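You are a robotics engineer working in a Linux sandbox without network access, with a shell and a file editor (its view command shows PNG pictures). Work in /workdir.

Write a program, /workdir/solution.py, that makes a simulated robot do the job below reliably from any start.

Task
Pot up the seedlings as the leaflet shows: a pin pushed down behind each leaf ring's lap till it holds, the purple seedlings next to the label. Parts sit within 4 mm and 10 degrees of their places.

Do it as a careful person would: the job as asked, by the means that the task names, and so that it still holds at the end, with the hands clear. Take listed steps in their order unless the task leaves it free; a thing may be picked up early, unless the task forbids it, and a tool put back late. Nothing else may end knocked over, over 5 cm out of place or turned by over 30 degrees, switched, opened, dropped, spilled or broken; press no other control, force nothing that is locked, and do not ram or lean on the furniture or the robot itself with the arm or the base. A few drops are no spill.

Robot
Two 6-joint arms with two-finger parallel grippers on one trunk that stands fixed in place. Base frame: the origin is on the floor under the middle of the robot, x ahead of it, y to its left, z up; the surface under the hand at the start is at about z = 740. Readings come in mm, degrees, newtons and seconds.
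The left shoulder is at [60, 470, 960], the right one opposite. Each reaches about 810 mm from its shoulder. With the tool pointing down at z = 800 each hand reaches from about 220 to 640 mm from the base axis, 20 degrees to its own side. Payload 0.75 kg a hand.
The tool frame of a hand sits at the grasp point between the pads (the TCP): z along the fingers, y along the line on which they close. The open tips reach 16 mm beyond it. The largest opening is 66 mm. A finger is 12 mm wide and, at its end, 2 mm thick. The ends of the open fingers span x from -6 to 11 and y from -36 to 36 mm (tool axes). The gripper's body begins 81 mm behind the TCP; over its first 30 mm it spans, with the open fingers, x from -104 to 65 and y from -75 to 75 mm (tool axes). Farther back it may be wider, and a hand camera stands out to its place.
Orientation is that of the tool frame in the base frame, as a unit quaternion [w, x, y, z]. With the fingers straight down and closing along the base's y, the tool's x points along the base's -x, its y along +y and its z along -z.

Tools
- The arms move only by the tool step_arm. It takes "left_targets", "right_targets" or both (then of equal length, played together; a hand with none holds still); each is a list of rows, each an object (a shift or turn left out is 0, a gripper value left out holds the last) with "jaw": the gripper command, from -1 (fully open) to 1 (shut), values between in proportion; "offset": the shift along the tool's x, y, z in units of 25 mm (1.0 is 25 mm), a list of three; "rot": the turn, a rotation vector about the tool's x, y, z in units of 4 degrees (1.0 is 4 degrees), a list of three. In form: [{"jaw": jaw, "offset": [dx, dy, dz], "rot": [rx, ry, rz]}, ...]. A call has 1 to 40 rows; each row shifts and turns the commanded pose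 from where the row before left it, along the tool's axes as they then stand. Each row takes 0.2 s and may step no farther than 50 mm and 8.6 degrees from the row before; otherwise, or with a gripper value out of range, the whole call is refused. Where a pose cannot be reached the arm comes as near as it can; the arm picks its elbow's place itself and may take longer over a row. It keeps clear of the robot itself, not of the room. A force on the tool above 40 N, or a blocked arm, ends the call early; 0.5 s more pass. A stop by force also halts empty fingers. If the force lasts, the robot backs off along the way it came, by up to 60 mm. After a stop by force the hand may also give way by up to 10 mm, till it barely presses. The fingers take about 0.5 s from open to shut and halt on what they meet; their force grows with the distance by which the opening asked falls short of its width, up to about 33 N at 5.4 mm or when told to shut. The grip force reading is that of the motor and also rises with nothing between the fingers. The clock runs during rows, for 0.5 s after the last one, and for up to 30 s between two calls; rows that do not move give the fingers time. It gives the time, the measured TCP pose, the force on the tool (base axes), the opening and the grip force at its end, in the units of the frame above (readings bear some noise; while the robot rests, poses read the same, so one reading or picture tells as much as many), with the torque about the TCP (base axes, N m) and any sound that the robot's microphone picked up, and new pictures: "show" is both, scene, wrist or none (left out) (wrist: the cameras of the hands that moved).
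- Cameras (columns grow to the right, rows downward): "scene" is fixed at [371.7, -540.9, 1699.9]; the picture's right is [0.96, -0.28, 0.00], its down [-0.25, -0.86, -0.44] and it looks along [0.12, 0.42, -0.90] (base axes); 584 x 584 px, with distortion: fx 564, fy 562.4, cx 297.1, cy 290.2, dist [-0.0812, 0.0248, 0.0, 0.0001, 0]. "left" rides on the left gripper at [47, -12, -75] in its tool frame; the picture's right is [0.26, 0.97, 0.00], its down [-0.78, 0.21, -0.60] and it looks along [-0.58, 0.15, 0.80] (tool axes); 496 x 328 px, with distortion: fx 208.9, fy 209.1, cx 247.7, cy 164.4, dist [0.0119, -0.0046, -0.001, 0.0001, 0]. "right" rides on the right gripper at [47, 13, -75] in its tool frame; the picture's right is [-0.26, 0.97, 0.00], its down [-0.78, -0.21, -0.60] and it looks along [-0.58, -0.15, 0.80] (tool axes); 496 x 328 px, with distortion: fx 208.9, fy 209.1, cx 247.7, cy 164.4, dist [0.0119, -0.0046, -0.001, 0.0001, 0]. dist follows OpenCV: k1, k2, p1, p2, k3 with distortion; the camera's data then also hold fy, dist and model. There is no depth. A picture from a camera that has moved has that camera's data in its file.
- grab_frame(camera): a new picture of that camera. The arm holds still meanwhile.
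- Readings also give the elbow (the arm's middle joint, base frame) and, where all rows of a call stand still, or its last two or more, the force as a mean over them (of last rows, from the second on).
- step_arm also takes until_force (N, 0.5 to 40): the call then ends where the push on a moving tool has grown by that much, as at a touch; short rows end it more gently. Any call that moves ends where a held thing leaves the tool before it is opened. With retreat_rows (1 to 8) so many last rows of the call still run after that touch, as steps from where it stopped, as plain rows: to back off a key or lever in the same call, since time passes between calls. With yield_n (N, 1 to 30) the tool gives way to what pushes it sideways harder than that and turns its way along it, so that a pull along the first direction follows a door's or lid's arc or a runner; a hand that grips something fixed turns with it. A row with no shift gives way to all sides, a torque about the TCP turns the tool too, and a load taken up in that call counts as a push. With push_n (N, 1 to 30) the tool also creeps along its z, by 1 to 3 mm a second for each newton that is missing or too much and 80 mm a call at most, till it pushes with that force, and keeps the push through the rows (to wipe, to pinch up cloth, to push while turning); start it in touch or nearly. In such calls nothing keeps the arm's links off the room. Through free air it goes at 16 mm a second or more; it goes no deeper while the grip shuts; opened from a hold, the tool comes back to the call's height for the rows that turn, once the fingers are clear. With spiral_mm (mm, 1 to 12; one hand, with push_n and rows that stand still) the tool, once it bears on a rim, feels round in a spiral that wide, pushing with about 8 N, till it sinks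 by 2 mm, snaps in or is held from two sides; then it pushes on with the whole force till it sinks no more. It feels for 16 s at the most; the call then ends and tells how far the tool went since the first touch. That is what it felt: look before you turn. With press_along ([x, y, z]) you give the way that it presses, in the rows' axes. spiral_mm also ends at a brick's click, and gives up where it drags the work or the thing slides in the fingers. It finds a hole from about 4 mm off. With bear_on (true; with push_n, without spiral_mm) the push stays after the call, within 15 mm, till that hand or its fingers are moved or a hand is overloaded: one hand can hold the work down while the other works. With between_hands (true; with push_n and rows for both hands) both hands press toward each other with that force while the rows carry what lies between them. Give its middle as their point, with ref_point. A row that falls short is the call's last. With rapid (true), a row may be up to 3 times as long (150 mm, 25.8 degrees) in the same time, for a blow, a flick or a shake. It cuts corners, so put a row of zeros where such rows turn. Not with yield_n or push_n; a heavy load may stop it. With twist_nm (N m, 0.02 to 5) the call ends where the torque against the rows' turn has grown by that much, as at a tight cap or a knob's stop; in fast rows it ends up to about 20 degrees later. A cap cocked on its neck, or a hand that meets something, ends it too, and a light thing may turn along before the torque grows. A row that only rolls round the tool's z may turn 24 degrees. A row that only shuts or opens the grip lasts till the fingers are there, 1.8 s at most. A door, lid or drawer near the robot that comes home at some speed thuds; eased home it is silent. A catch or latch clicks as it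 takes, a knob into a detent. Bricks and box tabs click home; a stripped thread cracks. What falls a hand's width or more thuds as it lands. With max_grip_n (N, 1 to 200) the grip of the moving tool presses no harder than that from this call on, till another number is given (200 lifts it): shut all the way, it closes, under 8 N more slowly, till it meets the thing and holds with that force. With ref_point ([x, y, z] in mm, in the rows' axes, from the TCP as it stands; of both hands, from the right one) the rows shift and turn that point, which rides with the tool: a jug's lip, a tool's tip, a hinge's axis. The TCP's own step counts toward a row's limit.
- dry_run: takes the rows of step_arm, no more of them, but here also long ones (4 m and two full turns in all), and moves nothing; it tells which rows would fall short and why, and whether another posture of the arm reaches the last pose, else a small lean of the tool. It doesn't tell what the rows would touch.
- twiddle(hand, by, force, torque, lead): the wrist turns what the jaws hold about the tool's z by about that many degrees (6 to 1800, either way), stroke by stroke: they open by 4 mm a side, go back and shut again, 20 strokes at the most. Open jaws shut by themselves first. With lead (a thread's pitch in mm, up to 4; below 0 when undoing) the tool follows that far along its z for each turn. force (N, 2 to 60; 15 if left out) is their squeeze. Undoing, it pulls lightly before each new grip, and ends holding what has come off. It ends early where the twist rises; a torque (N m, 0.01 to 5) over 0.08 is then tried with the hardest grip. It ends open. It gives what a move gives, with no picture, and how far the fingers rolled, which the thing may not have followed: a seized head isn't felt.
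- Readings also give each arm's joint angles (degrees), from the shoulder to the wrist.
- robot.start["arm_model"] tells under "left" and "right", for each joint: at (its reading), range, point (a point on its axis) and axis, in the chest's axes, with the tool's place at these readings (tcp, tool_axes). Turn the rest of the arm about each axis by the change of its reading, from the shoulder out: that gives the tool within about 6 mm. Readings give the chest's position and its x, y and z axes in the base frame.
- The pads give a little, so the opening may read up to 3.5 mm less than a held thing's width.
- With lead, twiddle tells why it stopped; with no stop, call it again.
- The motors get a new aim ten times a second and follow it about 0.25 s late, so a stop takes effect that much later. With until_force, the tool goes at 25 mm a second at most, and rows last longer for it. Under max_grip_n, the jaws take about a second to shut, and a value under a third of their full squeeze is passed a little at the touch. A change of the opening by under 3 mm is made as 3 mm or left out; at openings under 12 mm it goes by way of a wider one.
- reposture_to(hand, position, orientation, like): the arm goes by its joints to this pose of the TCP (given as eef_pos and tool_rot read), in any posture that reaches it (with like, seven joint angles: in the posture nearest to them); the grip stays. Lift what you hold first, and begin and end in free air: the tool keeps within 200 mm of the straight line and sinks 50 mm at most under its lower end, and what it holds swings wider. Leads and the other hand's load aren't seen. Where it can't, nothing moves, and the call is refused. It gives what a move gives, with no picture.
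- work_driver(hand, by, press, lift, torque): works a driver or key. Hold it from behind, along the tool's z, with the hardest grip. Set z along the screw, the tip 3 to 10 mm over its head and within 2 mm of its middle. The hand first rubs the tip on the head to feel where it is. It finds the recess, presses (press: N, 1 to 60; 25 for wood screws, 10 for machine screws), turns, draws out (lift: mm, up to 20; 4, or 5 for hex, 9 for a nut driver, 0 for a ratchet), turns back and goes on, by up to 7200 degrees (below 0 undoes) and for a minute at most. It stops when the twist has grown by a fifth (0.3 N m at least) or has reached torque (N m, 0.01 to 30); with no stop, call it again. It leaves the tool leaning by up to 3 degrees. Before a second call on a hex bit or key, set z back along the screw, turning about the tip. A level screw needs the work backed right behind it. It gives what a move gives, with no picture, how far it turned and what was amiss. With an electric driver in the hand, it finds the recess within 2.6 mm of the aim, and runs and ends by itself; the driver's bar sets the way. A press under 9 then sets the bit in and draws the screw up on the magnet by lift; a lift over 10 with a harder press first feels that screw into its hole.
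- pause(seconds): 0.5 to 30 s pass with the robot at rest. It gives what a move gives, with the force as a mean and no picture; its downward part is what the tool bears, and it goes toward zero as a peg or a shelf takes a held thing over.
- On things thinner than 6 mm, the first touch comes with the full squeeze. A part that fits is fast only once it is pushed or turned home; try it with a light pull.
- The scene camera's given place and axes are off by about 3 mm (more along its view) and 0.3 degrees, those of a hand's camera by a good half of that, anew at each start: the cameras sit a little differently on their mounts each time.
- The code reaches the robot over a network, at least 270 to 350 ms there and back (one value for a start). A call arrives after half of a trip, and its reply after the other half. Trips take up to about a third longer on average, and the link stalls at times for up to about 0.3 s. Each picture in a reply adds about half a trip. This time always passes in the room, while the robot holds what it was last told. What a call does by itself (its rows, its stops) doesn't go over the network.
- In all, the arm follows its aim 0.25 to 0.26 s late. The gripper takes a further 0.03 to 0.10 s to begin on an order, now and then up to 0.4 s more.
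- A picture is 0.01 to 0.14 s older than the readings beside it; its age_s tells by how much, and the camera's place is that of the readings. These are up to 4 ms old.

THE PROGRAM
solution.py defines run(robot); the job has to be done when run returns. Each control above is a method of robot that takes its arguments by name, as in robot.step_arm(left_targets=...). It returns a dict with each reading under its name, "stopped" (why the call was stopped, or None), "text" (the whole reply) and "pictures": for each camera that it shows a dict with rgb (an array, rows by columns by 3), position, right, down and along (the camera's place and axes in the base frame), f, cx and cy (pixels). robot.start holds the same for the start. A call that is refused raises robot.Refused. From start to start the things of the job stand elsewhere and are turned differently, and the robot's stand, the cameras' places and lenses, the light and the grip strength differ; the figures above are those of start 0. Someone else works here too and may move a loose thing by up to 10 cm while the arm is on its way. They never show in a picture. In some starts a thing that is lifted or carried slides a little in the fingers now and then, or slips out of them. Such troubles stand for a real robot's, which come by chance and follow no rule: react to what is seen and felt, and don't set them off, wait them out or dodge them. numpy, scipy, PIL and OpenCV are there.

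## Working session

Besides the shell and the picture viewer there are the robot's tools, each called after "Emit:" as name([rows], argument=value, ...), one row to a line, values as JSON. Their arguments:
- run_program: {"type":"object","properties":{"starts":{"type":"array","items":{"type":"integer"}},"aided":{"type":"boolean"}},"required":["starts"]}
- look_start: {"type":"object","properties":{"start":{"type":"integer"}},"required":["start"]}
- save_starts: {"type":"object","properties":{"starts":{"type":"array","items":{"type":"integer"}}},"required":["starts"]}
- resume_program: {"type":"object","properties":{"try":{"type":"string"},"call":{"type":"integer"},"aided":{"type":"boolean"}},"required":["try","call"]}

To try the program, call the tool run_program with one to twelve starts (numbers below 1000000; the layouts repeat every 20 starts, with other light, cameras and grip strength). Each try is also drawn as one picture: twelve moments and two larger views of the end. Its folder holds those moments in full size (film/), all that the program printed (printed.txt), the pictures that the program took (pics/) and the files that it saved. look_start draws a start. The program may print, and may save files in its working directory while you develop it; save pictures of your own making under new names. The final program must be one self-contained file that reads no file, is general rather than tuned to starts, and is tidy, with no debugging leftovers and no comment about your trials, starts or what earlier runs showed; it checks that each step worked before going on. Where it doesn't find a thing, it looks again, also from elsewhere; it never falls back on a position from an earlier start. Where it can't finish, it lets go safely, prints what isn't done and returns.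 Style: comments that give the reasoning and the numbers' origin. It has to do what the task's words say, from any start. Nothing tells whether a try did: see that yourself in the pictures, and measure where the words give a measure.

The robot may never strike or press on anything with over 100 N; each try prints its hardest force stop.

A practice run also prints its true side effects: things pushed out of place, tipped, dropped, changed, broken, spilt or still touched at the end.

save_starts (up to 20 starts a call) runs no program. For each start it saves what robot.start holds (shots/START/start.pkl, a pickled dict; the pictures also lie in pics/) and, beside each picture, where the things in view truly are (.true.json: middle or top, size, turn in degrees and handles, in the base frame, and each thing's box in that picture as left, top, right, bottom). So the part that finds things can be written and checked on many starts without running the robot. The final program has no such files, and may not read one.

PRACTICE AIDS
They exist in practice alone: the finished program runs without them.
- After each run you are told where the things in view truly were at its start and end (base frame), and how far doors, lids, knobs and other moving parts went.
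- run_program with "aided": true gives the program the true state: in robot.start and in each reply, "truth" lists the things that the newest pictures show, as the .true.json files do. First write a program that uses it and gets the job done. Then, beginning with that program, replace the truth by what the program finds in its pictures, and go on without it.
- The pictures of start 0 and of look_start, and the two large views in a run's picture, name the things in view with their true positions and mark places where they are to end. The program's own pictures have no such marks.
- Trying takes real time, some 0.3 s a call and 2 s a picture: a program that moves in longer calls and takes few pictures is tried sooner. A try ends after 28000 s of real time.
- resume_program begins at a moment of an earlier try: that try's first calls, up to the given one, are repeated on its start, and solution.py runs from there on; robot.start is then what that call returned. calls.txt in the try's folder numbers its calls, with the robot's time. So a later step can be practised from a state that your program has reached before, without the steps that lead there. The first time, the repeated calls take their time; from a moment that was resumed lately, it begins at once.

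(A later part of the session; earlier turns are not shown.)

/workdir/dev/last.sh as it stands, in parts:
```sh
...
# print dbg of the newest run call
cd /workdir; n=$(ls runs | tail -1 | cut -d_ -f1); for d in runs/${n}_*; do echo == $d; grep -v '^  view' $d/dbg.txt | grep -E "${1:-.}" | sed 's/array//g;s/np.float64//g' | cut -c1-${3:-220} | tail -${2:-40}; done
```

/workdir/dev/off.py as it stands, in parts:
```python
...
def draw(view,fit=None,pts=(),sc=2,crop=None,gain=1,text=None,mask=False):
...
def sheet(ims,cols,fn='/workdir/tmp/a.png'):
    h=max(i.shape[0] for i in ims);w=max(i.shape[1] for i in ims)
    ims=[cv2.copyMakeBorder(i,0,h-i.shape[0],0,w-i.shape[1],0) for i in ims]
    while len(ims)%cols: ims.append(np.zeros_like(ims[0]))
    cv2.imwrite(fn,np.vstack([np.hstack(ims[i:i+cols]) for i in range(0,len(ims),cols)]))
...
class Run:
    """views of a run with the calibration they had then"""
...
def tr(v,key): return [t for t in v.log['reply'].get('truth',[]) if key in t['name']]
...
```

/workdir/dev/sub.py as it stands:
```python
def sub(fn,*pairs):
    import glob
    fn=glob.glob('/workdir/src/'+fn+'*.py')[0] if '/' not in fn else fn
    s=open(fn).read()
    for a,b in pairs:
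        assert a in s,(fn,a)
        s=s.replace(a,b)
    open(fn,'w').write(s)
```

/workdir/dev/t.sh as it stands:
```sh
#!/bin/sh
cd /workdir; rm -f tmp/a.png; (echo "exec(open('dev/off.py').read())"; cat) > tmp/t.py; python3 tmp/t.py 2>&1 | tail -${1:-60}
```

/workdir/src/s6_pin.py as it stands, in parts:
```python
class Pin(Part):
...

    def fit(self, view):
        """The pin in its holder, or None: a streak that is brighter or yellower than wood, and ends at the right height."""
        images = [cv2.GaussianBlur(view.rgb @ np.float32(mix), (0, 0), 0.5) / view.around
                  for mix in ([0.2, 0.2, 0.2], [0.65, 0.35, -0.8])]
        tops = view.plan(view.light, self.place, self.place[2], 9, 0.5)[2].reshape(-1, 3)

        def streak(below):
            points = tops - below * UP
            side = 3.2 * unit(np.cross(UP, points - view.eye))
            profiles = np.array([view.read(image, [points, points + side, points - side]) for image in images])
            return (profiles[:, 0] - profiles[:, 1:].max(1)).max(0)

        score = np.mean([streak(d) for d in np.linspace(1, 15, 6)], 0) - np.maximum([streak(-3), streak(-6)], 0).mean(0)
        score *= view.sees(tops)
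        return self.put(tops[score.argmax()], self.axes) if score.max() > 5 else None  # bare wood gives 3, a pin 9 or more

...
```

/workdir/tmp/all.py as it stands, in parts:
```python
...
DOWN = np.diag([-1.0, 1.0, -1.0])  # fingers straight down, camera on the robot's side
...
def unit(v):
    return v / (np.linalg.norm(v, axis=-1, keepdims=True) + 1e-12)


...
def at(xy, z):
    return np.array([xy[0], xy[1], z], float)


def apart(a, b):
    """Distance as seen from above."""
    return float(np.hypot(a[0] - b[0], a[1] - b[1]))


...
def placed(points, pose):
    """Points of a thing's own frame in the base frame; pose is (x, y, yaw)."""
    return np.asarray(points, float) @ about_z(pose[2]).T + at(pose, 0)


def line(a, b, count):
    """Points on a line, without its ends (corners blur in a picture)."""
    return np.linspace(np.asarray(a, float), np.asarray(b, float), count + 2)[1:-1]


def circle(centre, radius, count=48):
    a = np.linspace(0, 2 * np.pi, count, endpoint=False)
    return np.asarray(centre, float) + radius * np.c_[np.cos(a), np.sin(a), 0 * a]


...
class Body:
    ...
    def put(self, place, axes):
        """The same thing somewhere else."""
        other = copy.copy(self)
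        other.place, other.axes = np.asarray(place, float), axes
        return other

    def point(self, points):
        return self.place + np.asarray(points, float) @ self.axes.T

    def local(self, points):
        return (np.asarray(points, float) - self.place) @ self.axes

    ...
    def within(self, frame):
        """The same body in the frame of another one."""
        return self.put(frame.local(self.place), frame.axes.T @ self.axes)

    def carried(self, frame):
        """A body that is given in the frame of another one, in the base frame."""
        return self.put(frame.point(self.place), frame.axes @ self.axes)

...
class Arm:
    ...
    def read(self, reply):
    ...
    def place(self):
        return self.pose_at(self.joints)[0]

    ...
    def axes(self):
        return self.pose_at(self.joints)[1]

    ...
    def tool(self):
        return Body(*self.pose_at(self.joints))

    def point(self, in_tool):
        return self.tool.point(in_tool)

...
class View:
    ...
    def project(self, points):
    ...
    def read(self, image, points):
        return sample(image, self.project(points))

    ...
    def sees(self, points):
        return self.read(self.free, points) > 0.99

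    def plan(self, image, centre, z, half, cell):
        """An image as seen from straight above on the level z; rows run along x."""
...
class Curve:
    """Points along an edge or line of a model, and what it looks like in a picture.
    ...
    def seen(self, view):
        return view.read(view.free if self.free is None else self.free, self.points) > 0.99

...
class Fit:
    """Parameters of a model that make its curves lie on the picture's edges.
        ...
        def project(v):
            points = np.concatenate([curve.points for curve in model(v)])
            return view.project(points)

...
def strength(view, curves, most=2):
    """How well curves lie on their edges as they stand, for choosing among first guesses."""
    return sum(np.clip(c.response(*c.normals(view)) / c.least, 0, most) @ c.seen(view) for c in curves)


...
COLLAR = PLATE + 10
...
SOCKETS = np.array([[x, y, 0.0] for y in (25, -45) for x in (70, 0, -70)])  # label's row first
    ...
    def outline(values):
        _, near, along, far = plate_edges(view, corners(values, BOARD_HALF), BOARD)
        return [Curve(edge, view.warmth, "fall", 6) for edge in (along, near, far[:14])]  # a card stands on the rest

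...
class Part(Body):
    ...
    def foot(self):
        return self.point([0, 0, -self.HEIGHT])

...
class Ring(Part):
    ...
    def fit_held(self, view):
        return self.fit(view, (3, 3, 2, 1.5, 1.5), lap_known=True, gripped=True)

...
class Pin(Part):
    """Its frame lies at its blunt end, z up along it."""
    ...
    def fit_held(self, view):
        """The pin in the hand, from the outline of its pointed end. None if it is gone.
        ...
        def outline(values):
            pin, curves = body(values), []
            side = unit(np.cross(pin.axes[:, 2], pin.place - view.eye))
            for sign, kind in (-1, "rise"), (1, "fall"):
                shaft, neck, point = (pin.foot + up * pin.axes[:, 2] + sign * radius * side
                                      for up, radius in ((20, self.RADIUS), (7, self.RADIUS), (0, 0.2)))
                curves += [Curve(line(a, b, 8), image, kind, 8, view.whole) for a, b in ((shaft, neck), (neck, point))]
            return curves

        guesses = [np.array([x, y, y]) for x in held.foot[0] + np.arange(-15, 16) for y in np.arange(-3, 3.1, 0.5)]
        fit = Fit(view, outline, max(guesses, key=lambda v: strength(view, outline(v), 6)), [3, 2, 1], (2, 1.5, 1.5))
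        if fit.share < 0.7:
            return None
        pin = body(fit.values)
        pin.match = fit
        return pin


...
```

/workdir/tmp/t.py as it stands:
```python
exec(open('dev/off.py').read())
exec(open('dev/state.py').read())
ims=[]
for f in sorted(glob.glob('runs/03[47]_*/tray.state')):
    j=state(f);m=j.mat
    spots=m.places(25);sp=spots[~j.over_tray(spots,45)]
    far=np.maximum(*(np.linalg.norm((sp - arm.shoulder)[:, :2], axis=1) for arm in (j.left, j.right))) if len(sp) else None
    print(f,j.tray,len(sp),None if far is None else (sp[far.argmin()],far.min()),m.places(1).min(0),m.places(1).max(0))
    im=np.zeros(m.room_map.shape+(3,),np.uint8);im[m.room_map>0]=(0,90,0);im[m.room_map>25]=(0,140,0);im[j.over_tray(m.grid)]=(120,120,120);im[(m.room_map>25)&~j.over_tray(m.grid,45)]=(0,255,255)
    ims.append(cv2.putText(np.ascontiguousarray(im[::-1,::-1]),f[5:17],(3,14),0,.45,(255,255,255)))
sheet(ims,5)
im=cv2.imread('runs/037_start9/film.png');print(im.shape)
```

View /workdir/tmp/a.png

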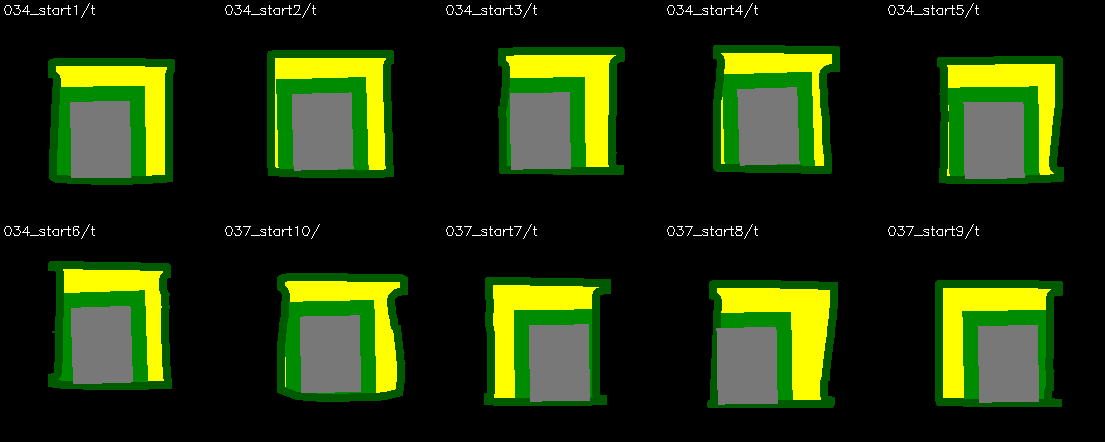

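```bash
cd /workdir && f(){ grep -v '^  view' runs/037_start$1/dbg.txt | sed 's/array//g;s/np.float64//g' | awk "/$2/{f=1} f" | cut -c1-170 | head -$3; }; f 7 '## ring 3' 14; echo; f 10 '## ring 1' 13; echo; f 8 '## pin 0' 22; echo; for s in 8 10; do grep -E "^check \('seedling|^take \('seedl|^## seedl" runs/037_start$s/dbg.txt | sed 's/array//g;s/np.float64//g' | cut -c1-130 | head -24; done
```

```text
## ring 3 t=273
find ('ring', None, (([535.3, 518.2, 785. ]), -109.1, 2.2), 1)
 trim [-1.13 -0.51 -0.9 ] -> [ 0.18 -0.18 -0.51] 1.7s
 STOP left stopped in row 4 (left hand): the held thing left the tool; the commanded pose is now the  [541.81 520.08 784.31] 34.6 0.8
take ('ring', 'at', (([536.9, 518.8, 783.7]), -108.4, 0.0), 'true', ([529.0, 521.0, 765.0], -107.0, 0), 'lean 0', 'w', 34.6)
carry (([ 3.8, -0. ,  0.8]), ([ 0.2,  0.1, -0.9]), 'sh 0.89', 'w', 34.6)
track_tray (1.0, ([ 424.3,  107.4, -179.4]))
carry (([ 3.9, -0.1,  0.4]), ([ 0.7,  0.3, -0.4]), 'sh 0.87', 'w', 34.6)
track_tray (0.7, ([ 424.6,  107.8, -179.3]))
 trim [-0.02 -0.26 -0.63] -> [-0.02 -0.26 -0.63] 0.0s
 trim [-0.02 -0.26 -7.63] -> [-0.46  0.17  0.36] 2.3s
track_tray (0.1, ([ 424.7,  107.8, -179.3]))
track_tray (0.3, ([ 424.6,  107.7, -179.3]))
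check TROUBLE the ring sits 6.7 mm and 14 degrees off

## ring 1 t=200
find ('ring', None, (([433.7, 302.6, 785.2]), 0.0, 0.6), 3)
 trim [-1.26  0.74  0.2 ] -> [-0.63  0.01 -0.02] 1.6s
 STOP left stopped in row 5 (left hand): the held thing left the tool; the commanded pose is now the  [437.77 306.22 782.64] 34.8 1.7
take ('ring', 'at', (([435.8, 303. , 782.5]), -61.1, 0.0), 'true', ([439.0, 293.0, 765.0], -61.0, 0), 'lean 0', 'w', 34.8)
carry (([ 4.9,  0.1, -0.2]), ([ 0.6,  0.6, -0.9]), 'sh 0.93', 'w', 34.8)
track_tray (1.2, ([ 340.5,   30.4, -178.8]))
carry (([ 4.9,  0.1, -0.3]), ([-0.3,  0.1, -0.2]), 'sh 0.92', 'w', 34.8)
track_tray (0.3, ([ 340.5,   30.4, -178.9]))
 trim [-1.34 -0.53  1.75] -> [-0.17 -0.22  0.22] 4.8s
 trim [-0.17 -0.22 -6.78] -> [-0.17  0.89 -0.85] 2.1s
track_tray (0.6, ([ 340.4,   30.8, -178.9]))
track_tray (0.9, ([ 340.4,   30. , -178.8]))

## pin 0 t=400
see_board [469.41 299.77  -2.11]
 trim [-0.14  0.18 -0.39] -> [-0.14  0.18 -0.39] 0.0s
take ('pin', 'at', (([359.3, 215.9, 789.8]), 134.7, 0.0), 'true', ([360.0, 215.0, 768.0], -179.0, 3), 'lean 0', 'w', 1.6)
carry (([ 4.6, -0.2,  7.4]), ([1.6, 2.6, 0.3]), 'sh 1.00', 'w', 1.6)
see_ring ((([358. ,  40.5, 789.8]), 178.3, 0.3), np.True_, 'tip in ring', ([  3.6, -22.5,  33.9]))
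see_ring ((([357. ,  41.7, 789.4]), -163.8, 0.3), np.True_, 'tip in ring', ([ -7. , -19.6,   6.8]))
 trim [-6.89 -0.87 -9.77] -> [ 0.6   0.02 -7.6 ] 5.7s
  bear z 790.2 load 1.5 [-1.4  0.9  3.8] lag -0.5 F 3.0 w 1.6
 trim [ 1.37 -0.91 -3.82] -> [-0.44  0.93 -3.99] 5.1s
  bear z 789.6 load 1.5 [0.2 0.4 3.2] lag 1.0 F 3.5 w 1.6
 trim [-0.19 -0.37 -3.21] -> [-0.19 -0.37 -3.21] 0.0s
  bear z 789.2 load 2.7 [-0.7  1.7  2.8] lag 3.0 F 7.0 w 1.6
 trim [ 0.68 -1.67 -2.82] -> [-0.26 -0.05 -3.2 ] 5.0s
  bear z 789.1 load 5.1 [0.1 1.  2.7] lag 5.0 F 11.9 w 1.6
press (np.False_, False, ([0.3, 0.7, 3.7]))
FAILED pin 0 the pin has met the leaf's edge
## pin 0 t=445
carry (([4.6, 0.2, 7.4]), ([-0.2,  1.3,  0. ]), 'sh 1.00', 'w', 1.6)
see_ring ((([356.8,  42.3, 789.9]), 177.6, 0.4), np.True_, 'tip in ring', ([  1. , -23. ,  31.1]))
see_ring ((([356.3,  42.7, 789.8]), 177.5, 0.2), np.True_, 'tip in ring', ([ -0.6, -20.7,   8.6]))
 trim [ -0.44   0.04 -11.64] -> [ -0.44   0.04 -11.64] 0.0s

## seedling 0 t=743
take ('seedling', 'at', (([ 518.8, -257.8,  787.3]), -96.1, 0.0), 'true', ([522.0, -255.0, 789.0], -95.0, 2), 'lean 0', 'w', 26.7)
take ('seedling', 'at', (([326.3, -65.2, 781.8]), -138.5, 0.0), 'true', ([328.0, -66.0, 781.0], -138.0, 2), 'lean 10', 'w', 26.1)
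check ('seedling', 0, (([ 69.4,  25.9, 795.2]), -1.6, 0.6), 'true', ([357.0, 43.0, 795.0], 180.0, 0), 'tray', [([427.0, 68.0, 757.
## seedling 1 t=826
take ('seedling', 'at', (([ 493.6, -396. ,  786.6]), -96.8, 0.0), 'true', ([499.0, -394.0, 789.0], -95.0, 1), 'lean 0', 'w', 26.4)
take ('seedling', 'at', (([323.9, -67.3, 781.6]), -178.5, 0.0), 'true', ([323.0, -67.0, 781.0], -178.0, 0), 'lean 8', 'w', 26.7)
check ('seedling', 1, (([ -0.8,  26.2, 794.9]), -0.6, 0.4), 'true', ([428.0, 43.0, 795.0], -179.0, 0), 'tray', [([427.0, 68.0, 757
## seedling 2 t=908
take ('seedling', 'at', (([ 387.7, -303.9,  786.9]), -96.7, 0.0), 'true', ([391.0, -302.0, 789.0], -95.0, 0), 'lean 0', 'w', 26.8)
take ('seedling', 'at', (([325.3, -65.3, 781.7]), -179.2, 0.0), 'true', ([328.0, -66.0, 781.0], -178.0, 3), 'lean 12', 'w', 26.4)
check ('seedling', 2, (([-71.1,  23.9, 794.9]), -0.8, 0.1), 'true', ([499.0, 45.0, 795.0], -179.0, 0), 'tray', [([427.0, 68.0, 757
## seedling 3 t=998
take ('seedling', 'at', (([ 502.3, -316.5,  787.2]), -96.9, 0.0), 'true', ([506.0, -313.0, 789.0], -95.0, 2), 'lean 0', 'w', 26.7)
take ('seedling', 'at', (([326.2, -64.8, 781.6]), -179.2, 0.0), 'true', ([326.0, -64.0, 781.0], -179.0, 2), 'lean 8', 'w', 26.8)
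check ('seedling', 3, (([ 70.6, -45.6, 796.4]), 1.9, 0.5), 'true', ([355.0, 113.0, 795.0], -176.0, 0), 'tray', [([427.0, 68.0, 757
## seedling 4 t=1090
take ('seedling', 'at', (([ 379.1, -382.9,  786.7]), -96.6, 0.0), 'true', ([385.0, -382.0, 789.0], -95.0, 1), 'lean 0', 'w', 26.0)
take ('seedling', 'at', (([324.3, -68.8, 781.9]), -178.5, 0.0), 'true', ([325.0, -73.0, 781.0], -178.0, 1), 'lean 11', 'w', 26.5)
check ('seedling', 4, (([  0.6, -46.2, 795.7]), 0.2, 0.3), 'true', ([425.0, 115.0, 795.0], -179.0, 0), 'tray', [([427.0, 68.0, 757
## seedling 5 t=1185
take ('seedling', 'at', (([ 396.7, -223.9,  787.5]), -96.6, 0.0), 'true', ([400.0, -222.0, 789.0], -95.0, 1), 'lean 0', 'w', 26.1)
take ('seedling', 'at', (([326. , -65. , 781.7]), -179.2, 0.0), 'true', ([326.0, -66.0, 781.0], -179.0, 0), 'lean 8', 'w', 26.8)
check ('seedling', 5, (([-69. , -45.6, 795.6]), 0.4, 0.2), 'true', ([495.0, 115.0, 795.0], -179.0, 0), 'tray', [([427.0, 68.0, 757
## seedling 0 t=758
take ('seedling', 'at', (([ 291. , -322.7,  787.8]), -83.6, 0.0), 'true', ([290.0, -320.0, 789.0], -83.0, 2), 'lean 0', 'w', 26.1)
take ('seedling', 'at', (([ 229.6, -100.5,  780.8]), -178.1, 0.0), 'true', ([227.0, -104.0, 782.0], -178.0, 0), 'lean 8', 'w', 27.
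check ('seedling', 0, (([ 68.9,  25.6, 795.5]), -0.6, 0.3), 'true', ([271.0, -2.0, 795.0], -180.0, 0), 'tray', [([339.0, 24.0, 757
## seedling 1 t=848
take ('seedling', 'at', (([ 395.8, -229.4,  787.1]), -83.6, 0.0), 'true', ([395.0, -227.0, 789.0], -83.0, 2), 'lean 0', 'w', 26.1)
take ('seedling', 'at', (([ 229.1, -101.5,  780.7]), -178.8, 0.0), 'true', ([226.0, -105.0, 781.0], -179.0, 1), 'lean 8', 'w', 27.
check ('seedling', 1, (([ -1.2,  27.5, 794.9]), 0.7, 0.6), 'true', ([341.0, -3.0, 795.0], -179.0, 0), 'tray', [([339.0, 24.0, 757.
## seedling 2 t=952
take ('seedling', 'at', (([ 415.4, -388.6,  787.1]), -83.6, 0.0), 'true', ([415.0, -385.0, 789.0], -86.0, 3), 'lean 0', 'w', 26.1)
take ('seedling', 'at', (([ 227.9, -101.4,  781. ]), -179.3, 0.0), 'true', ([226.0, -106.0, 781.0], -179.0, 2), 'lean 8', 'w', 26.
check ('seedling', 2, (([-72.1,  27.2, 794.3]), -0.3, 0.3), 'true', ([412.0, -2.0, 795.0], -179.0, 0), 'tray', [([339.0, 24.0, 757
## seedling 3 t=1046
take ('seedling', 'at', (([ 405.2, -309.1,  787.7]), -83.6, 0.0), 'true', ([405.0, -305.0, 789.0], -83.0, 0), 'lean 0', 'w', 26.1)
take ('seedling', 'at', (([229.2, -99.7, 781. ]), -178.7, 0.0), 'true', ([227.0, -105.0, 781.0], -179.0, 1), 'lean 8', 'w', 25.8)
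check ('seedling', 3, (([ 69.3, -43.2, 795.8]), 0.2, 0.4), 'true', ([269.0, 66.0, 795.0], -179.0, 0), 'tray', [([339.0, 24.0, 757.
## seedling 4 t=1133
take ('seedling', 'at', (([ 285.9, -415.3,  787.2]), -172.3, 0.0), 'true', ([289.0, -411.0, 789.0], -172.0, 1), 'lean 0', 'w', 26.
take ('seedling', 'at', (([ 228.3, -101.9,  780.8]), -179.0, 0.0), 'true', ([226.0, -105.0, 781.0], -179.0, 0), 'lean 8', 'w', 26.
check ('seedling', 4, (([  0.5, -45. , 795.9]), 0.4, 0.4), 'true', ([339.0, 69.0, 795.0], -179.0, 0), 'tray', [([339.0, 24.0, 757.
## seedling 5 t=1223
take ('seedling', 'at', (([ 281.4, -243.1,  788.4]), -83.5, 0.0), 'true', ([281.0, -240.0, 789.0], -82.0, 2), 'lean 0', 'w', 26.4)
take ('seedling', 'at', (([ 229.2, -102.6,  781.3]), -178.6, 0.0), 'true', ([227.0, -107.0, 781.0], -179.0, 1), 'lean 9', 'w', 27.
check ('seedling', 5, (([-71.3, -43. , 795. ]), -0.2, 0.3), 'true', ([410.0, 68.0, 795.0], -179.0, 0), 'tray', [([339.0, 24.0, 757
```

```bash
cd /workdir && grep -E '^  view|^## ' runs/037_start7/dbg.txt | awk '/## ring 3/{f=1} f' | head -16 | tr '\n' ';'; echo; grep -E '^  view|^## ' runs/037_start10/dbg.txt | awk '/## ring 1/{f=1} f' | head -14| tr '\n' ';'; grep -E "check TROUBLE|FAILED" runs/03[4-7]*/dbg.txt | grep ring | cut -c1-120
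```

```text
## ring 3 t=273;  view 35 _follow/take/seat_ring t=280;  view 36 _follow/carry/hover t=300;  view 37 _follow/carry/hover t=302;  view 38 _follow/let_go/seat_ring t=311;  view 39 _follow/look_at/check t=314;  view 40 _follow/look_at/check t=319;## ring 3 t=319;  view 41 _follow/look_at/find t=325;  view 42 _follow/take/seat_ring t=328;  view 43 _follow/carry/hover t=338;  view 44 _follow/carry/hover t=342;  view 45 _follow/let_go/seat_ring t=352;## ring 4 t=352;  view 46 _follow/look_at/find t=357;  view 47 _follow/look_at/find t=359;
## ring 1 t=200;  view 29 _follow/take/seat_ring t=211;  view 30 _follow/take/seat_ring t=217;  view 31 _follow/carry/hover t=238;  view 32 _follow/carry/hover t=240;  view 33 _follow/let_go/seat_ring t=253;  view 34 _follow/look_at/check t=257;  view 35 _follow/look_at/check t=262;## ring 1 t=262;  view 36 _follow/look_at/find t=265;  view 37 _follow/take/seat_ring t=269;  view 38 _follow/carry/hover t=284;  view 39 _follow/carry/hover t=286;  view 40 _follow/let_go/seat_ring t=296;runs/037_start10/dbg.txt:check TROUBLE the ring sits 1.5 mm and 9 degrees off
runs/037_start10/dbg.txt:FAILED ring 1 the ring sits 1.5 mm and 9 degrees off
runs/037_start7/dbg.txt:check TROUBLE the ring sits 6.7 mm and 14 degrees off
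runs/037_start7/dbg.txt:FAILED ring 3 the ring sits 6.7 mm and 14 degrees off
runs/037_start7/dbg.txt:FAILED pin 0 the ring's lap is not seen
runs/037_start7/dbg.txt:FAILED pin 5 the ring's lap is not seen
runs/037_start7/dbg.txt:check TROUBLE the ring sits 1.2 mm and 16 degrees off
runs/037_start7/dbg.txt:FAILED pin 5 the ring sits 1.2 mm and 16 degrees off
```

```bash
cd /workdir && dev/t.sh <<'E'
ims=[]
for name,ns,tray,k in (('037_start7',(37,38,39),(424.6,107.8,-179.3),3),('037_start10',(32,33,34),(340.5,30.4,-178.9),1)):
    R=Run(name)
    for n in ns:
        v=R[n];s=at(placed(SOCKETS[k],tray),775);u=v.project(s).astype(int);u=np.maximum(u,(75,70));c=(u[0]-75,u[1]-70,u[0]+75,u[1]+80)
        print(n,[(t['centre'],t['yaw'],t['tilt']) for t in tr(v,'ring') if apart(t['centre'],s)<20],[t['centre'] for t in tr(v,'tray')])
        ims.append(draw(v,None,[circle(at(s,COLLAR),20.25,24)],3,c,gain=1.4,text=name+' %d'%n))
sheet(ims,3)
E
grep -E 't=(30[0-9]|31[01]) ' runs/037_start7/moves.txt | cut -c1-150
```

```text
37 [([351.0, 157.0, 787.0], -179.0, 0)] [[424.0, 109.0, 757.0]]
38 [([352.0, 156.0, 774.0], -179.0, 14)] [[424.0, 109.0, 757.0]]
39 [([352.0, 156.0, 774.0], -179.0, 14)] [[424.0, 109.0, 757.0]]
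32 [([342.0, 1.0, 786.0], -179.0, 1)] [[339.0, 24.0, 757.0]]
33 [([340.0, 1.0, 771.0], 172.0, 0)] [[339.0, 24.0, 757.0]]
34 [([340.0, 1.0, 771.0], 172.0, 0)] [[339.0, 24.0, 757.0]]
t=300 l want [-53.43  -5.03  12.88  -0.06  -7.52  17.39] short [ 0.18 -0.12  0.07  0.01 -0.18  0.19] mid [ 0.14 -1.18 -0.55 -0.01 -0.17  0.07]
t=302 l want [ 0.09  2.62  0.35 -0.   -3.16  1.2 ] short [ 0.06  0.47 -0.68  0.02  0.07  0.3 ] mid [ 0.17 -0.97 -0.85 -0.01 -0.14  0.21]
t=304 l want [ 0.23  0.76  0.06 -0.29 -1.58  0.72] short [-0.11  0.13 -0.1   0.21  0.02 -0.46] mid [ 0.13 -0.93 -0.85  0.1  -0.14  0.05]
t=307 l want [-0.02  0.93  0.13 -0.01 -1.06 -0.01] short [-0.04 -0.17  0.23  0.02 -0.16 -0.12] mid [ 0.13 -0.97 -0.77  0.1  -0.18  0.05]
t=311 l want [ 0.   -5.52 -1.83  0.01  7.36 -0.02] short [-0.02 -0.21  0.16 -0.08  0.07 -0.13] mid [ 0.13 -1.03 -0.72  0.1  -0.16  0.05]
```

View /workdir/tmp/a.png

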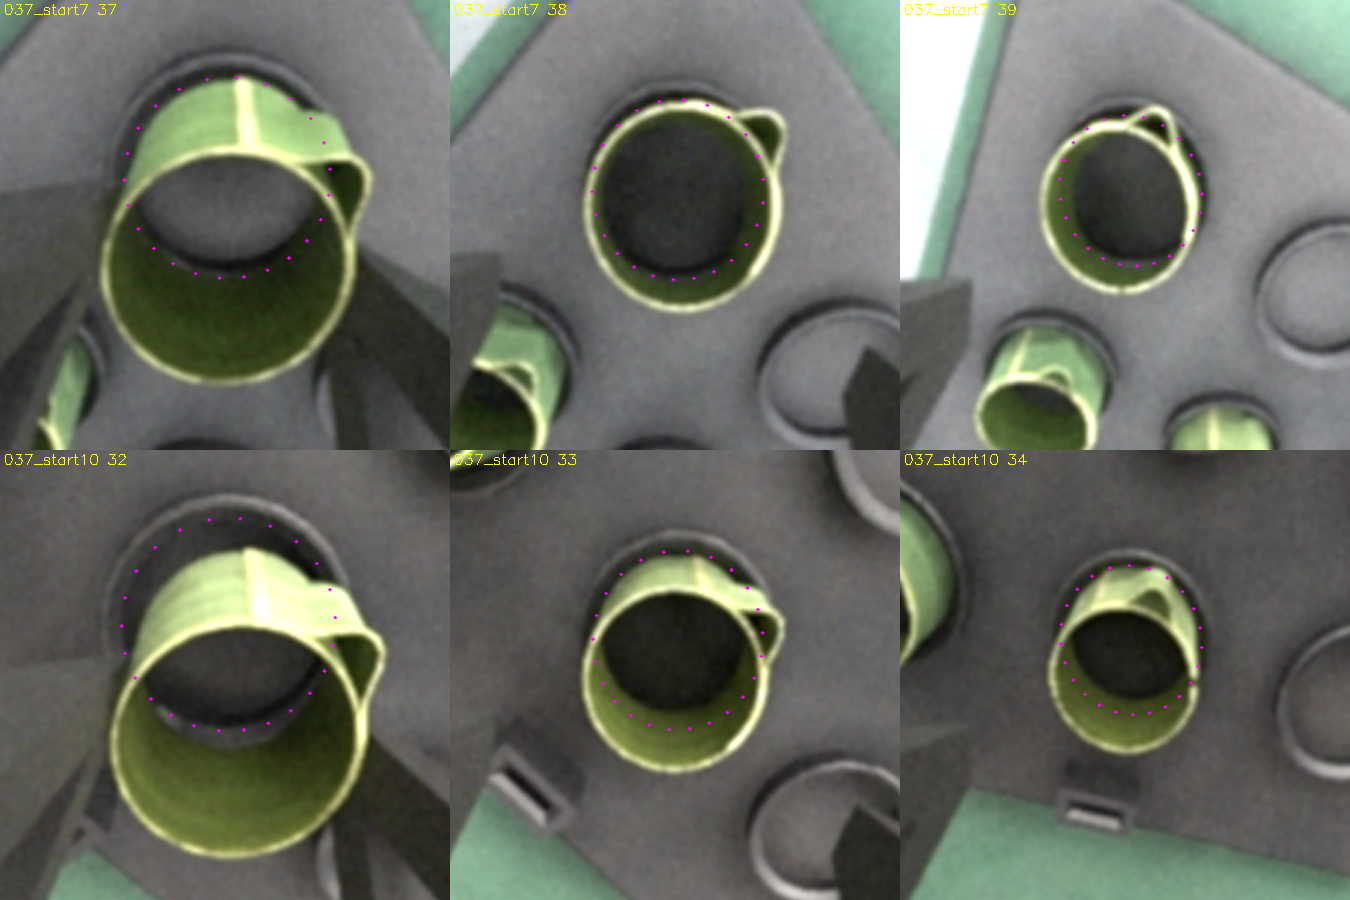

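```bash
cd /workdir && python3 - <<'E'
exec(open('dev/sub.py').read())
sub('s6',('''        guesses = [np.array([x, y, y]) for x in held.foot[0] + np.arange(-15, 16) for y in np.arange(-3, 3.1, 0.5)]
        fit = Fit(view, outline, max(guesses, key=lambda v: strength(view, outline(v), 6)), [3, 2, 1], (2, 1.5, 1.5))
        if fit.share < 0.7:
            return None
''','''        # The shaft's edges match anywhere along it, so it takes a whole fit to tell which guess is the point.
        guesses = [max((np.array([x, y, y]) for y in np.arange(-3, 3.1, 0.5)), key=lambda v: strength(view, outline(v), 6))
                   for x in held.foot[0] + np.arange(-15, 16, 1.5)]
        fit = max((Fit(view, outline, guess, [3, 2, 1], (2, 1.5, 1.5)) for guess in guesses),
                  key=lambda fit: strength(view, fit.curves, 3) * fit.share)
        if fit.share < 0.85:
            return None
'''))
E
dev/t.sh 100 <<'E'
import time
ims=[];out=[]
for name in ['034_start%d'%s for s in range(1,7)]+['035_start2','036_start6']+['037_start%d'%s for s in range(7,11)]:
    R=Run(name);o=[]
    for n,l in enumerate(R.log):
        if 'carry/seat_pin' in l['tag']:
            v=R[n]
            if v.width<.5 or v.width>3: continue
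            p=Pin([4,0,7],DOWN.T).carried(v.tool);t0=time.time();f=p.fit_held(v);dt=time.time()-t0
            o.append('%d:%s'%(n,'None' if not f else '%.1f,%.1f(%.2f)'%(*v.tool.local(f.foot)[:2],f.match.share)))
            if not f or f.match.share<.95:
                u=v.project(p.foot).astype(int);c=(u[0]-35,u[1]-35,u[0]+35,u[1]+35)
                ims.append(draw(v,f and f.match,[],3,c,gain=1.2,text='%s %d %s'%(name[2:3]+name[9:],n,f and round(f.match.share,2))))
    print(name,' '.join(o))
print(dt);sheet(ims,7)
E
```

```text
034_start1 54:6.5,0.6(0.97) 58:None 65:None 66:1.9,0.4(0.88) 73:5.1,0.5(1.00) 77:7.8,0.6(0.94)
034_start2 51:8.1,-0.3(1.00) 55:8.6,-0.3(1.00) 57:8.4,-0.1(1.00) 63:8.5,0.1(1.00) 70:6.8,-0.1(1.00) 74:7.6,-0.4(1.00) 76:6.2,0.4(1.00) 78:4.8,0.6(0.88) 80:6.2,0.5(0.94) 82:6.1,0.5(1.00) 84:6.3,0.3(0.88) 86:6.5,0.3(0.94) 88:6.0,0.5(1.00) 90:6.4,0.3(0.94) 92:6.0,0.5(1.00)
034_start3 53:6.8,0.2(1.00) 57:8.6,0.4(0.88) 61:9.1,0.2(1.00) 65:7.8,0.1(1.00) 69:7.9,0.1(1.00) 71:7.7,0.2(1.00) 78:6.1,0.2(1.00)
034_start4 53:7.7,0.3(0.97) 57:7.5,0.1(1.00) 61:None 62:None 66:None 70:5.9,0.1(1.00) 80:None
034_start5 54:8.7,0.1(1.00) 58:8.1,0.3(1.00) 60:7.3,0.5(1.00) 64:None 68:None 70:None 72:None 73:None 75:None 77:None 78:None 80:None 81:None 83:None 85:None 86:None 88:None 90:None
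034_start6 
035_start2 2:7.1,-0.1(1.00) 7:9.0,-0.1(1.00) 9:9.0,-0.0(1.00) 14:6.9,-0.2(1.00) 19:4.0,-0.1(1.00) 24:3.9,-0.2(1.00) 29:0.2,0.0(1.00)
036_start6 3:6.9,0.1(1.00) 5:6.4,0.2(1.00) 13:1.5,0.1(0.94) 19:14.1,-0.1(1.00) 24:8.2,-0.2(0.97) 29:16.4,-0.2(1.00) 31:16.4,-0.1(0.88) 38:7.8,0.1(1.00)
037_start7 58:7.1,0.3(1.00) 61:7.7,0.1(1.00) 66:7.8,0.1(1.00) 71:None 72:7.7,-0.1(1.00) 77:5.6,0.8(1.00) 82:7.9,-0.2(1.00) 87:7.0,0.2(1.00) 90:7.9,-0.1(1.00) 93:9.2,0.5(1.00)
037_start8 52:6.9,0.3(1.00) 54:7.7,0.3(1.00) 59:8.3,0.0(1.00) 64:10.0,0.5(0.91) 69:None 70:None 75:7.0,0.1(1.00) 80:9.6,0.4(0.94)
037_start9 54:7.8,0.0(0.91) 60:5.8,0.4(0.97) 65:None 70:None 75:5.6,-0.1(0.94) 80:6.5,0.2(1.00)
037_start10 63:8.3,0.1(0.91) 68:6.8,0.2(0.94) 73:6.6,0.1(1.00) 78:7.3,0.0(1.00) 83:4.8,0.4(0.97) 88:6.5,0.2(1.00)
0.3201448917388916
```

View /workdir/tmp/a.png

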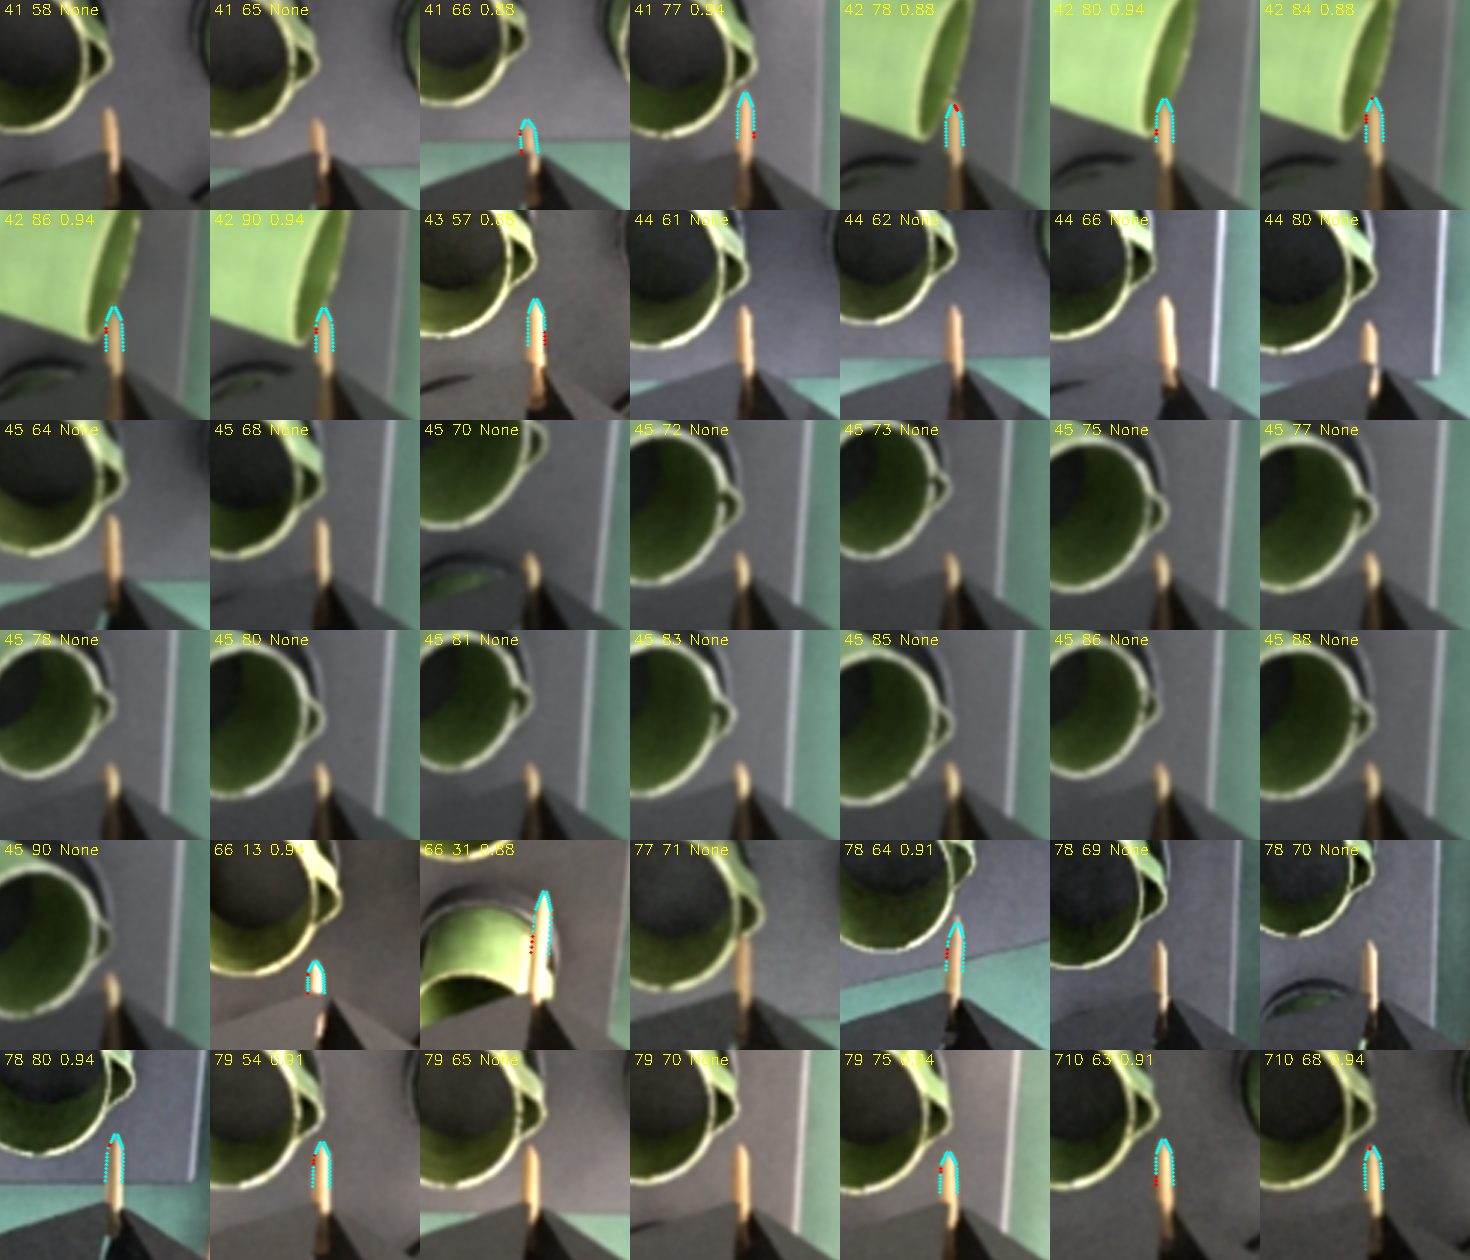

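```bash
cd /workdir && python3 - <<'E'
s=open('src/s6_pin.py').read()
a=s.index('    def fit(self, view):')
s=s[:a]+'''    def streak(self, view, images, tops, along):
        """For the pin with its blunt end at each of some places: how far it stands out from both sides, that far along it."""
        points = (tops - np.multiply.outer(along, self.axes[:, 2])[:, None])
        side = 3.2 * unit(np.cross(self.axes[:, 2], points - view.eye))
        profiles = np.array([view.read(image, [points, points + side, points - side]) for image in images])
        return (profiles[:, 0] - profiles[:, 1:].max(1)).max(0)

    def fit(self, view):
        """The pin in its holder, or None: a streak that is brighter or yellower than wood, and ends at the right height."""
        images = [cv2.GaussianBlur(view.rgb @ np.float32(mix), (0, 0), 0.5) / view.around
                  for mix in ([0.2, 0.2, 0.2], [0.65, 0.35, -0.8])]
        tops = view.plan(view.light, self.place, self.place[2], 9, 0.5)[2].reshape(-1, 3)
        shaft, beyond = (self.streak(view, images, tops, along) for along in (np.linspace(1, 15, 6), [-3, -6]))
        score = (shaft.mean(0) - beyond.clip(0).mean(0)) * view.sees(tops)
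        return self.put(tops[score.argmax()], self.axes) if score.max() > 5 else None  # bare wood gives 3, a pin 9 or more

    def locate(self, view, gripped=False):
        return self.fit_held(view) if gripped else self.fit(view)

    def fit_held(self, view):
        """The pin in the hand, from where its streak ends and the outline there. None if it isn't seen.

        One picture can't tell how far it sticks out, so that is taken as it was.
        """
        held = self.within(view.tool)
        image = 0.7 * view.warmth - 0.6 * view.greenness + 0.4 * view.light  # pale orange against tray, mat and leaf

        def body(values):
            top = held.place + [0, values[2] - held.place[1], 0]
            up = unit(top - [*values[:2], held.foot[2]])
            front = unit(np.cross(held.axes[:, 1], up))
            return held.put(top, np.c_[front, np.cross(up, front), up]).carried(view.tool)

        def outline(values):
            pin, curves = body(values), []
            side = unit(np.cross(pin.axes[:, 2], pin.place - view.eye))
            for sign, kind in (-1, "rise"), (1, "fall"):
                shaft, neck, point = (pin.foot + up * pin.axes[:, 2] + sign * radius * side
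                                      for up, radius in ((20, self.RADIUS), (7, self.RADIUS), (0, 0.2)))
                curves += [Curve(line(a, b, 8), image, kind, 8, view.whole) for a, b in ((shaft, neck), (neck, point))]
            return curves

        # Light and shade change along the pin, so any clear streak counts the same.
        feet = np.array([[x, y, held.foot[2]] for x in np.arange(-6, 22, 0.5) for y in np.arange(-3, 3.1, 0.5)])
        tops = view.tool.point(feet - held.foot + held.place)
        shaft, beyond = (np.tanh(self.streak(view, [image], tops, self.HEIGHT + along).clip(0) / 30).mean(0)
                         for along in (np.linspace(-13, -3, 5), np.linspace(1, 9, 5)))
        x, y, _ = feet[(shaft - beyond).argmax()]
        fit = Fit(view, outline, [x, y, y], [1, 1, 1], (2, 1.5, 1.5))
        pin = body(fit.values)
        pin.match = fit
        fit.dbg=(shaft-beyond).max(),x,y
        return pin if fit.share > 0.5 and (shaft - beyond).max() > 0.4 else None
'''
open('src/s6_pin.py','w').write(s)
E
cat > tmp/heldtest.py <<'E'
ims=[];out=[];D=[]
for name in ['034_start%d'%s for s in range(1,6)]+['035_start2','036_start6']+['037_start%d'%s for s in range(7,11)]:
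    R=Run(name);o=[]
    for n,l in enumerate(R.log):
        if 'carry/seat_pin' in l['tag']:
            v=R[n]
            if v.width<.5 or v.width>3 or (name=='034_start5' and n>72) or (name=='034_start2' and n>80): continue
            p=Pin([4,0,7],DOWN.T).carried(v.tool);f=p.fit_held(v)
            o.append('%d:%s'%(n,'None' if not f else '%.1f,%.1f(%.2f %.2f)'%(*v.tool.local(f.foot)[:2],f.match.share,f.match.dbg[0])))
            if f: D.append(v.tool.local(f.foot)[:2]-f.match.dbg[1:])
            if not f or f.match.share<.9 or f.match.dbg[0]<.6:
                u=v.project(p.foot).astype(int);c=(u[0]-25,u[1]-25,u[0]+25,u[1]+25)
                ims.append(draw(v,f and f.match,[],4,c,gain=1.2,text='%s %d %s'%(name[2:3]+name[9:],n,f and round(f.match.share,2))))
    print(name,' '.join(o))
print(np.mean(D,0),np.std(D,0),np.abs(D).max(0));sheet(ims,7)
E
dev/t.sh 100 < tmp/heldtest.py
```

```text
034_start1 54:7.2,0.3(0.94 0.92) 58:4.8,0.2(0.84 0.90) 65:2.3,0.3(0.78 0.87) 66:2.1,0.4(0.72 0.84) 73:5.3,0.4(0.81 0.86) 77:8.2,0.6(0.75 0.96)
034_start2 51:8.2,-0.3(1.00 0.95) 55:8.5,-0.1(1.00 0.92) 57:8.8,-0.1(1.00 0.89) 63:8.5,0.1(1.00 0.94) 70:7.1,-0.0(1.00 0.91) 74:7.6,-0.3(1.00 0.95) 76:6.3,0.4(1.00 0.95) 78:5.8,0.7(0.91 0.81) 80:6.5,0.4(0.88 0.88)
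034_start3 53:7.0,0.2(0.75 0.94) 57:8.7,0.5(0.84 0.95) 61:9.4,0.2(1.00 0.97) 65:8.0,0.1(1.00 0.93) 69:7.8,0.2(1.00 0.98) 71:7.9,0.2(1.00 0.95) 78:6.4,0.2(1.00 0.96)
034_start4 53:8.4,0.1(0.75 0.95) 57:8.0,-0.0(1.00 0.97) 61:7.1,0.2(0.72 0.92) 62:7.2,0.2(0.72 0.91) 66:9.0,-0.1(0.78 0.91) 70:6.2,0.2(1.00 0.93) 80:3.5,0.1(0.84 0.97)
034_start5 54:8.7,0.2(0.91 0.95) 58:7.9,0.3(1.00 0.89) 60:8.3,0.3(1.00 0.90) 64:7.0,0.4(0.75 0.96) 68:6.9,0.2(0.72 0.93) 70:-0.7,1.8(0.69 0.92) 72:-0.6,1.8(0.69 0.91)
035_start2 2:7.3,-0.1(1.00 0.96) 7:8.8,0.0(1.00 0.97) 9:9.2,-0.1(1.00 0.90) 14:6.7,-0.1(0.94 0.88) 19:4.0,-0.0(1.00 0.95) 24:3.9,-0.2(0.97 0.93) 29:0.2,0.0(1.00 0.93)
036_start6 3:None 5:7.1,0.0(1.00 0.95) 13:1.7,0.1(0.88 0.99) 19:13.5,0.0(1.00 0.86) 24:7.9,-0.2(0.94 0.94) 29:16.4,-0.1(1.00 0.95) 31:16.3,0.0(0.84 0.93) 38:7.8,0.2(0.97 0.97)
037_start7 58:7.5,0.3(1.00 0.78) 61:7.9,0.1(1.00 0.88) 66:7.7,0.1(1.00 0.96) 71:7.8,0.3(0.78 0.77) 72:7.8,-0.0(1.00 0.92) 77:5.2,0.9(0.91 0.86) 82:8.1,-0.2(1.00 0.89) 87:7.1,0.2(1.00 0.90) 90:8.0,-0.1(1.00 0.88) 93:9.6,0.4(1.00 0.98)
037_start8 52:7.0,0.3(1.00 0.93) 54:7.8,0.3(0.94 0.95) 59:8.4,0.0(0.97 0.98) 64:10.0,0.5(0.84 0.96) 69:6.2,0.1(0.66 0.92) 70:6.1,0.2(0.81 0.92) 75:7.1,0.1(1.00 0.97) 80:9.7,0.4(0.94 0.93)
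037_start9 54:8.1,-0.1(0.91 0.93) 60:5.7,0.4(0.88 0.89) 65:7.0,0.2(0.72 0.97) 70:7.8,-0.1(0.72 0.88) 75:5.9,-0.1(0.91 0.95) 80:6.3,0.1(0.91 0.92)
037_start10 63:8.5,0.1(0.91 0.96) 68:7.3,0.0(0.88 0.97) 73:6.5,0.2(0.97 0.98) 78:7.3,0.0(0.88 0.93) 83:5.7,0.1(0.88 0.99) 88:6.5,0.3(1.00 0.97)
[ 0.29 -0.03] [0.53 0.36] [1.63 1.18]
```

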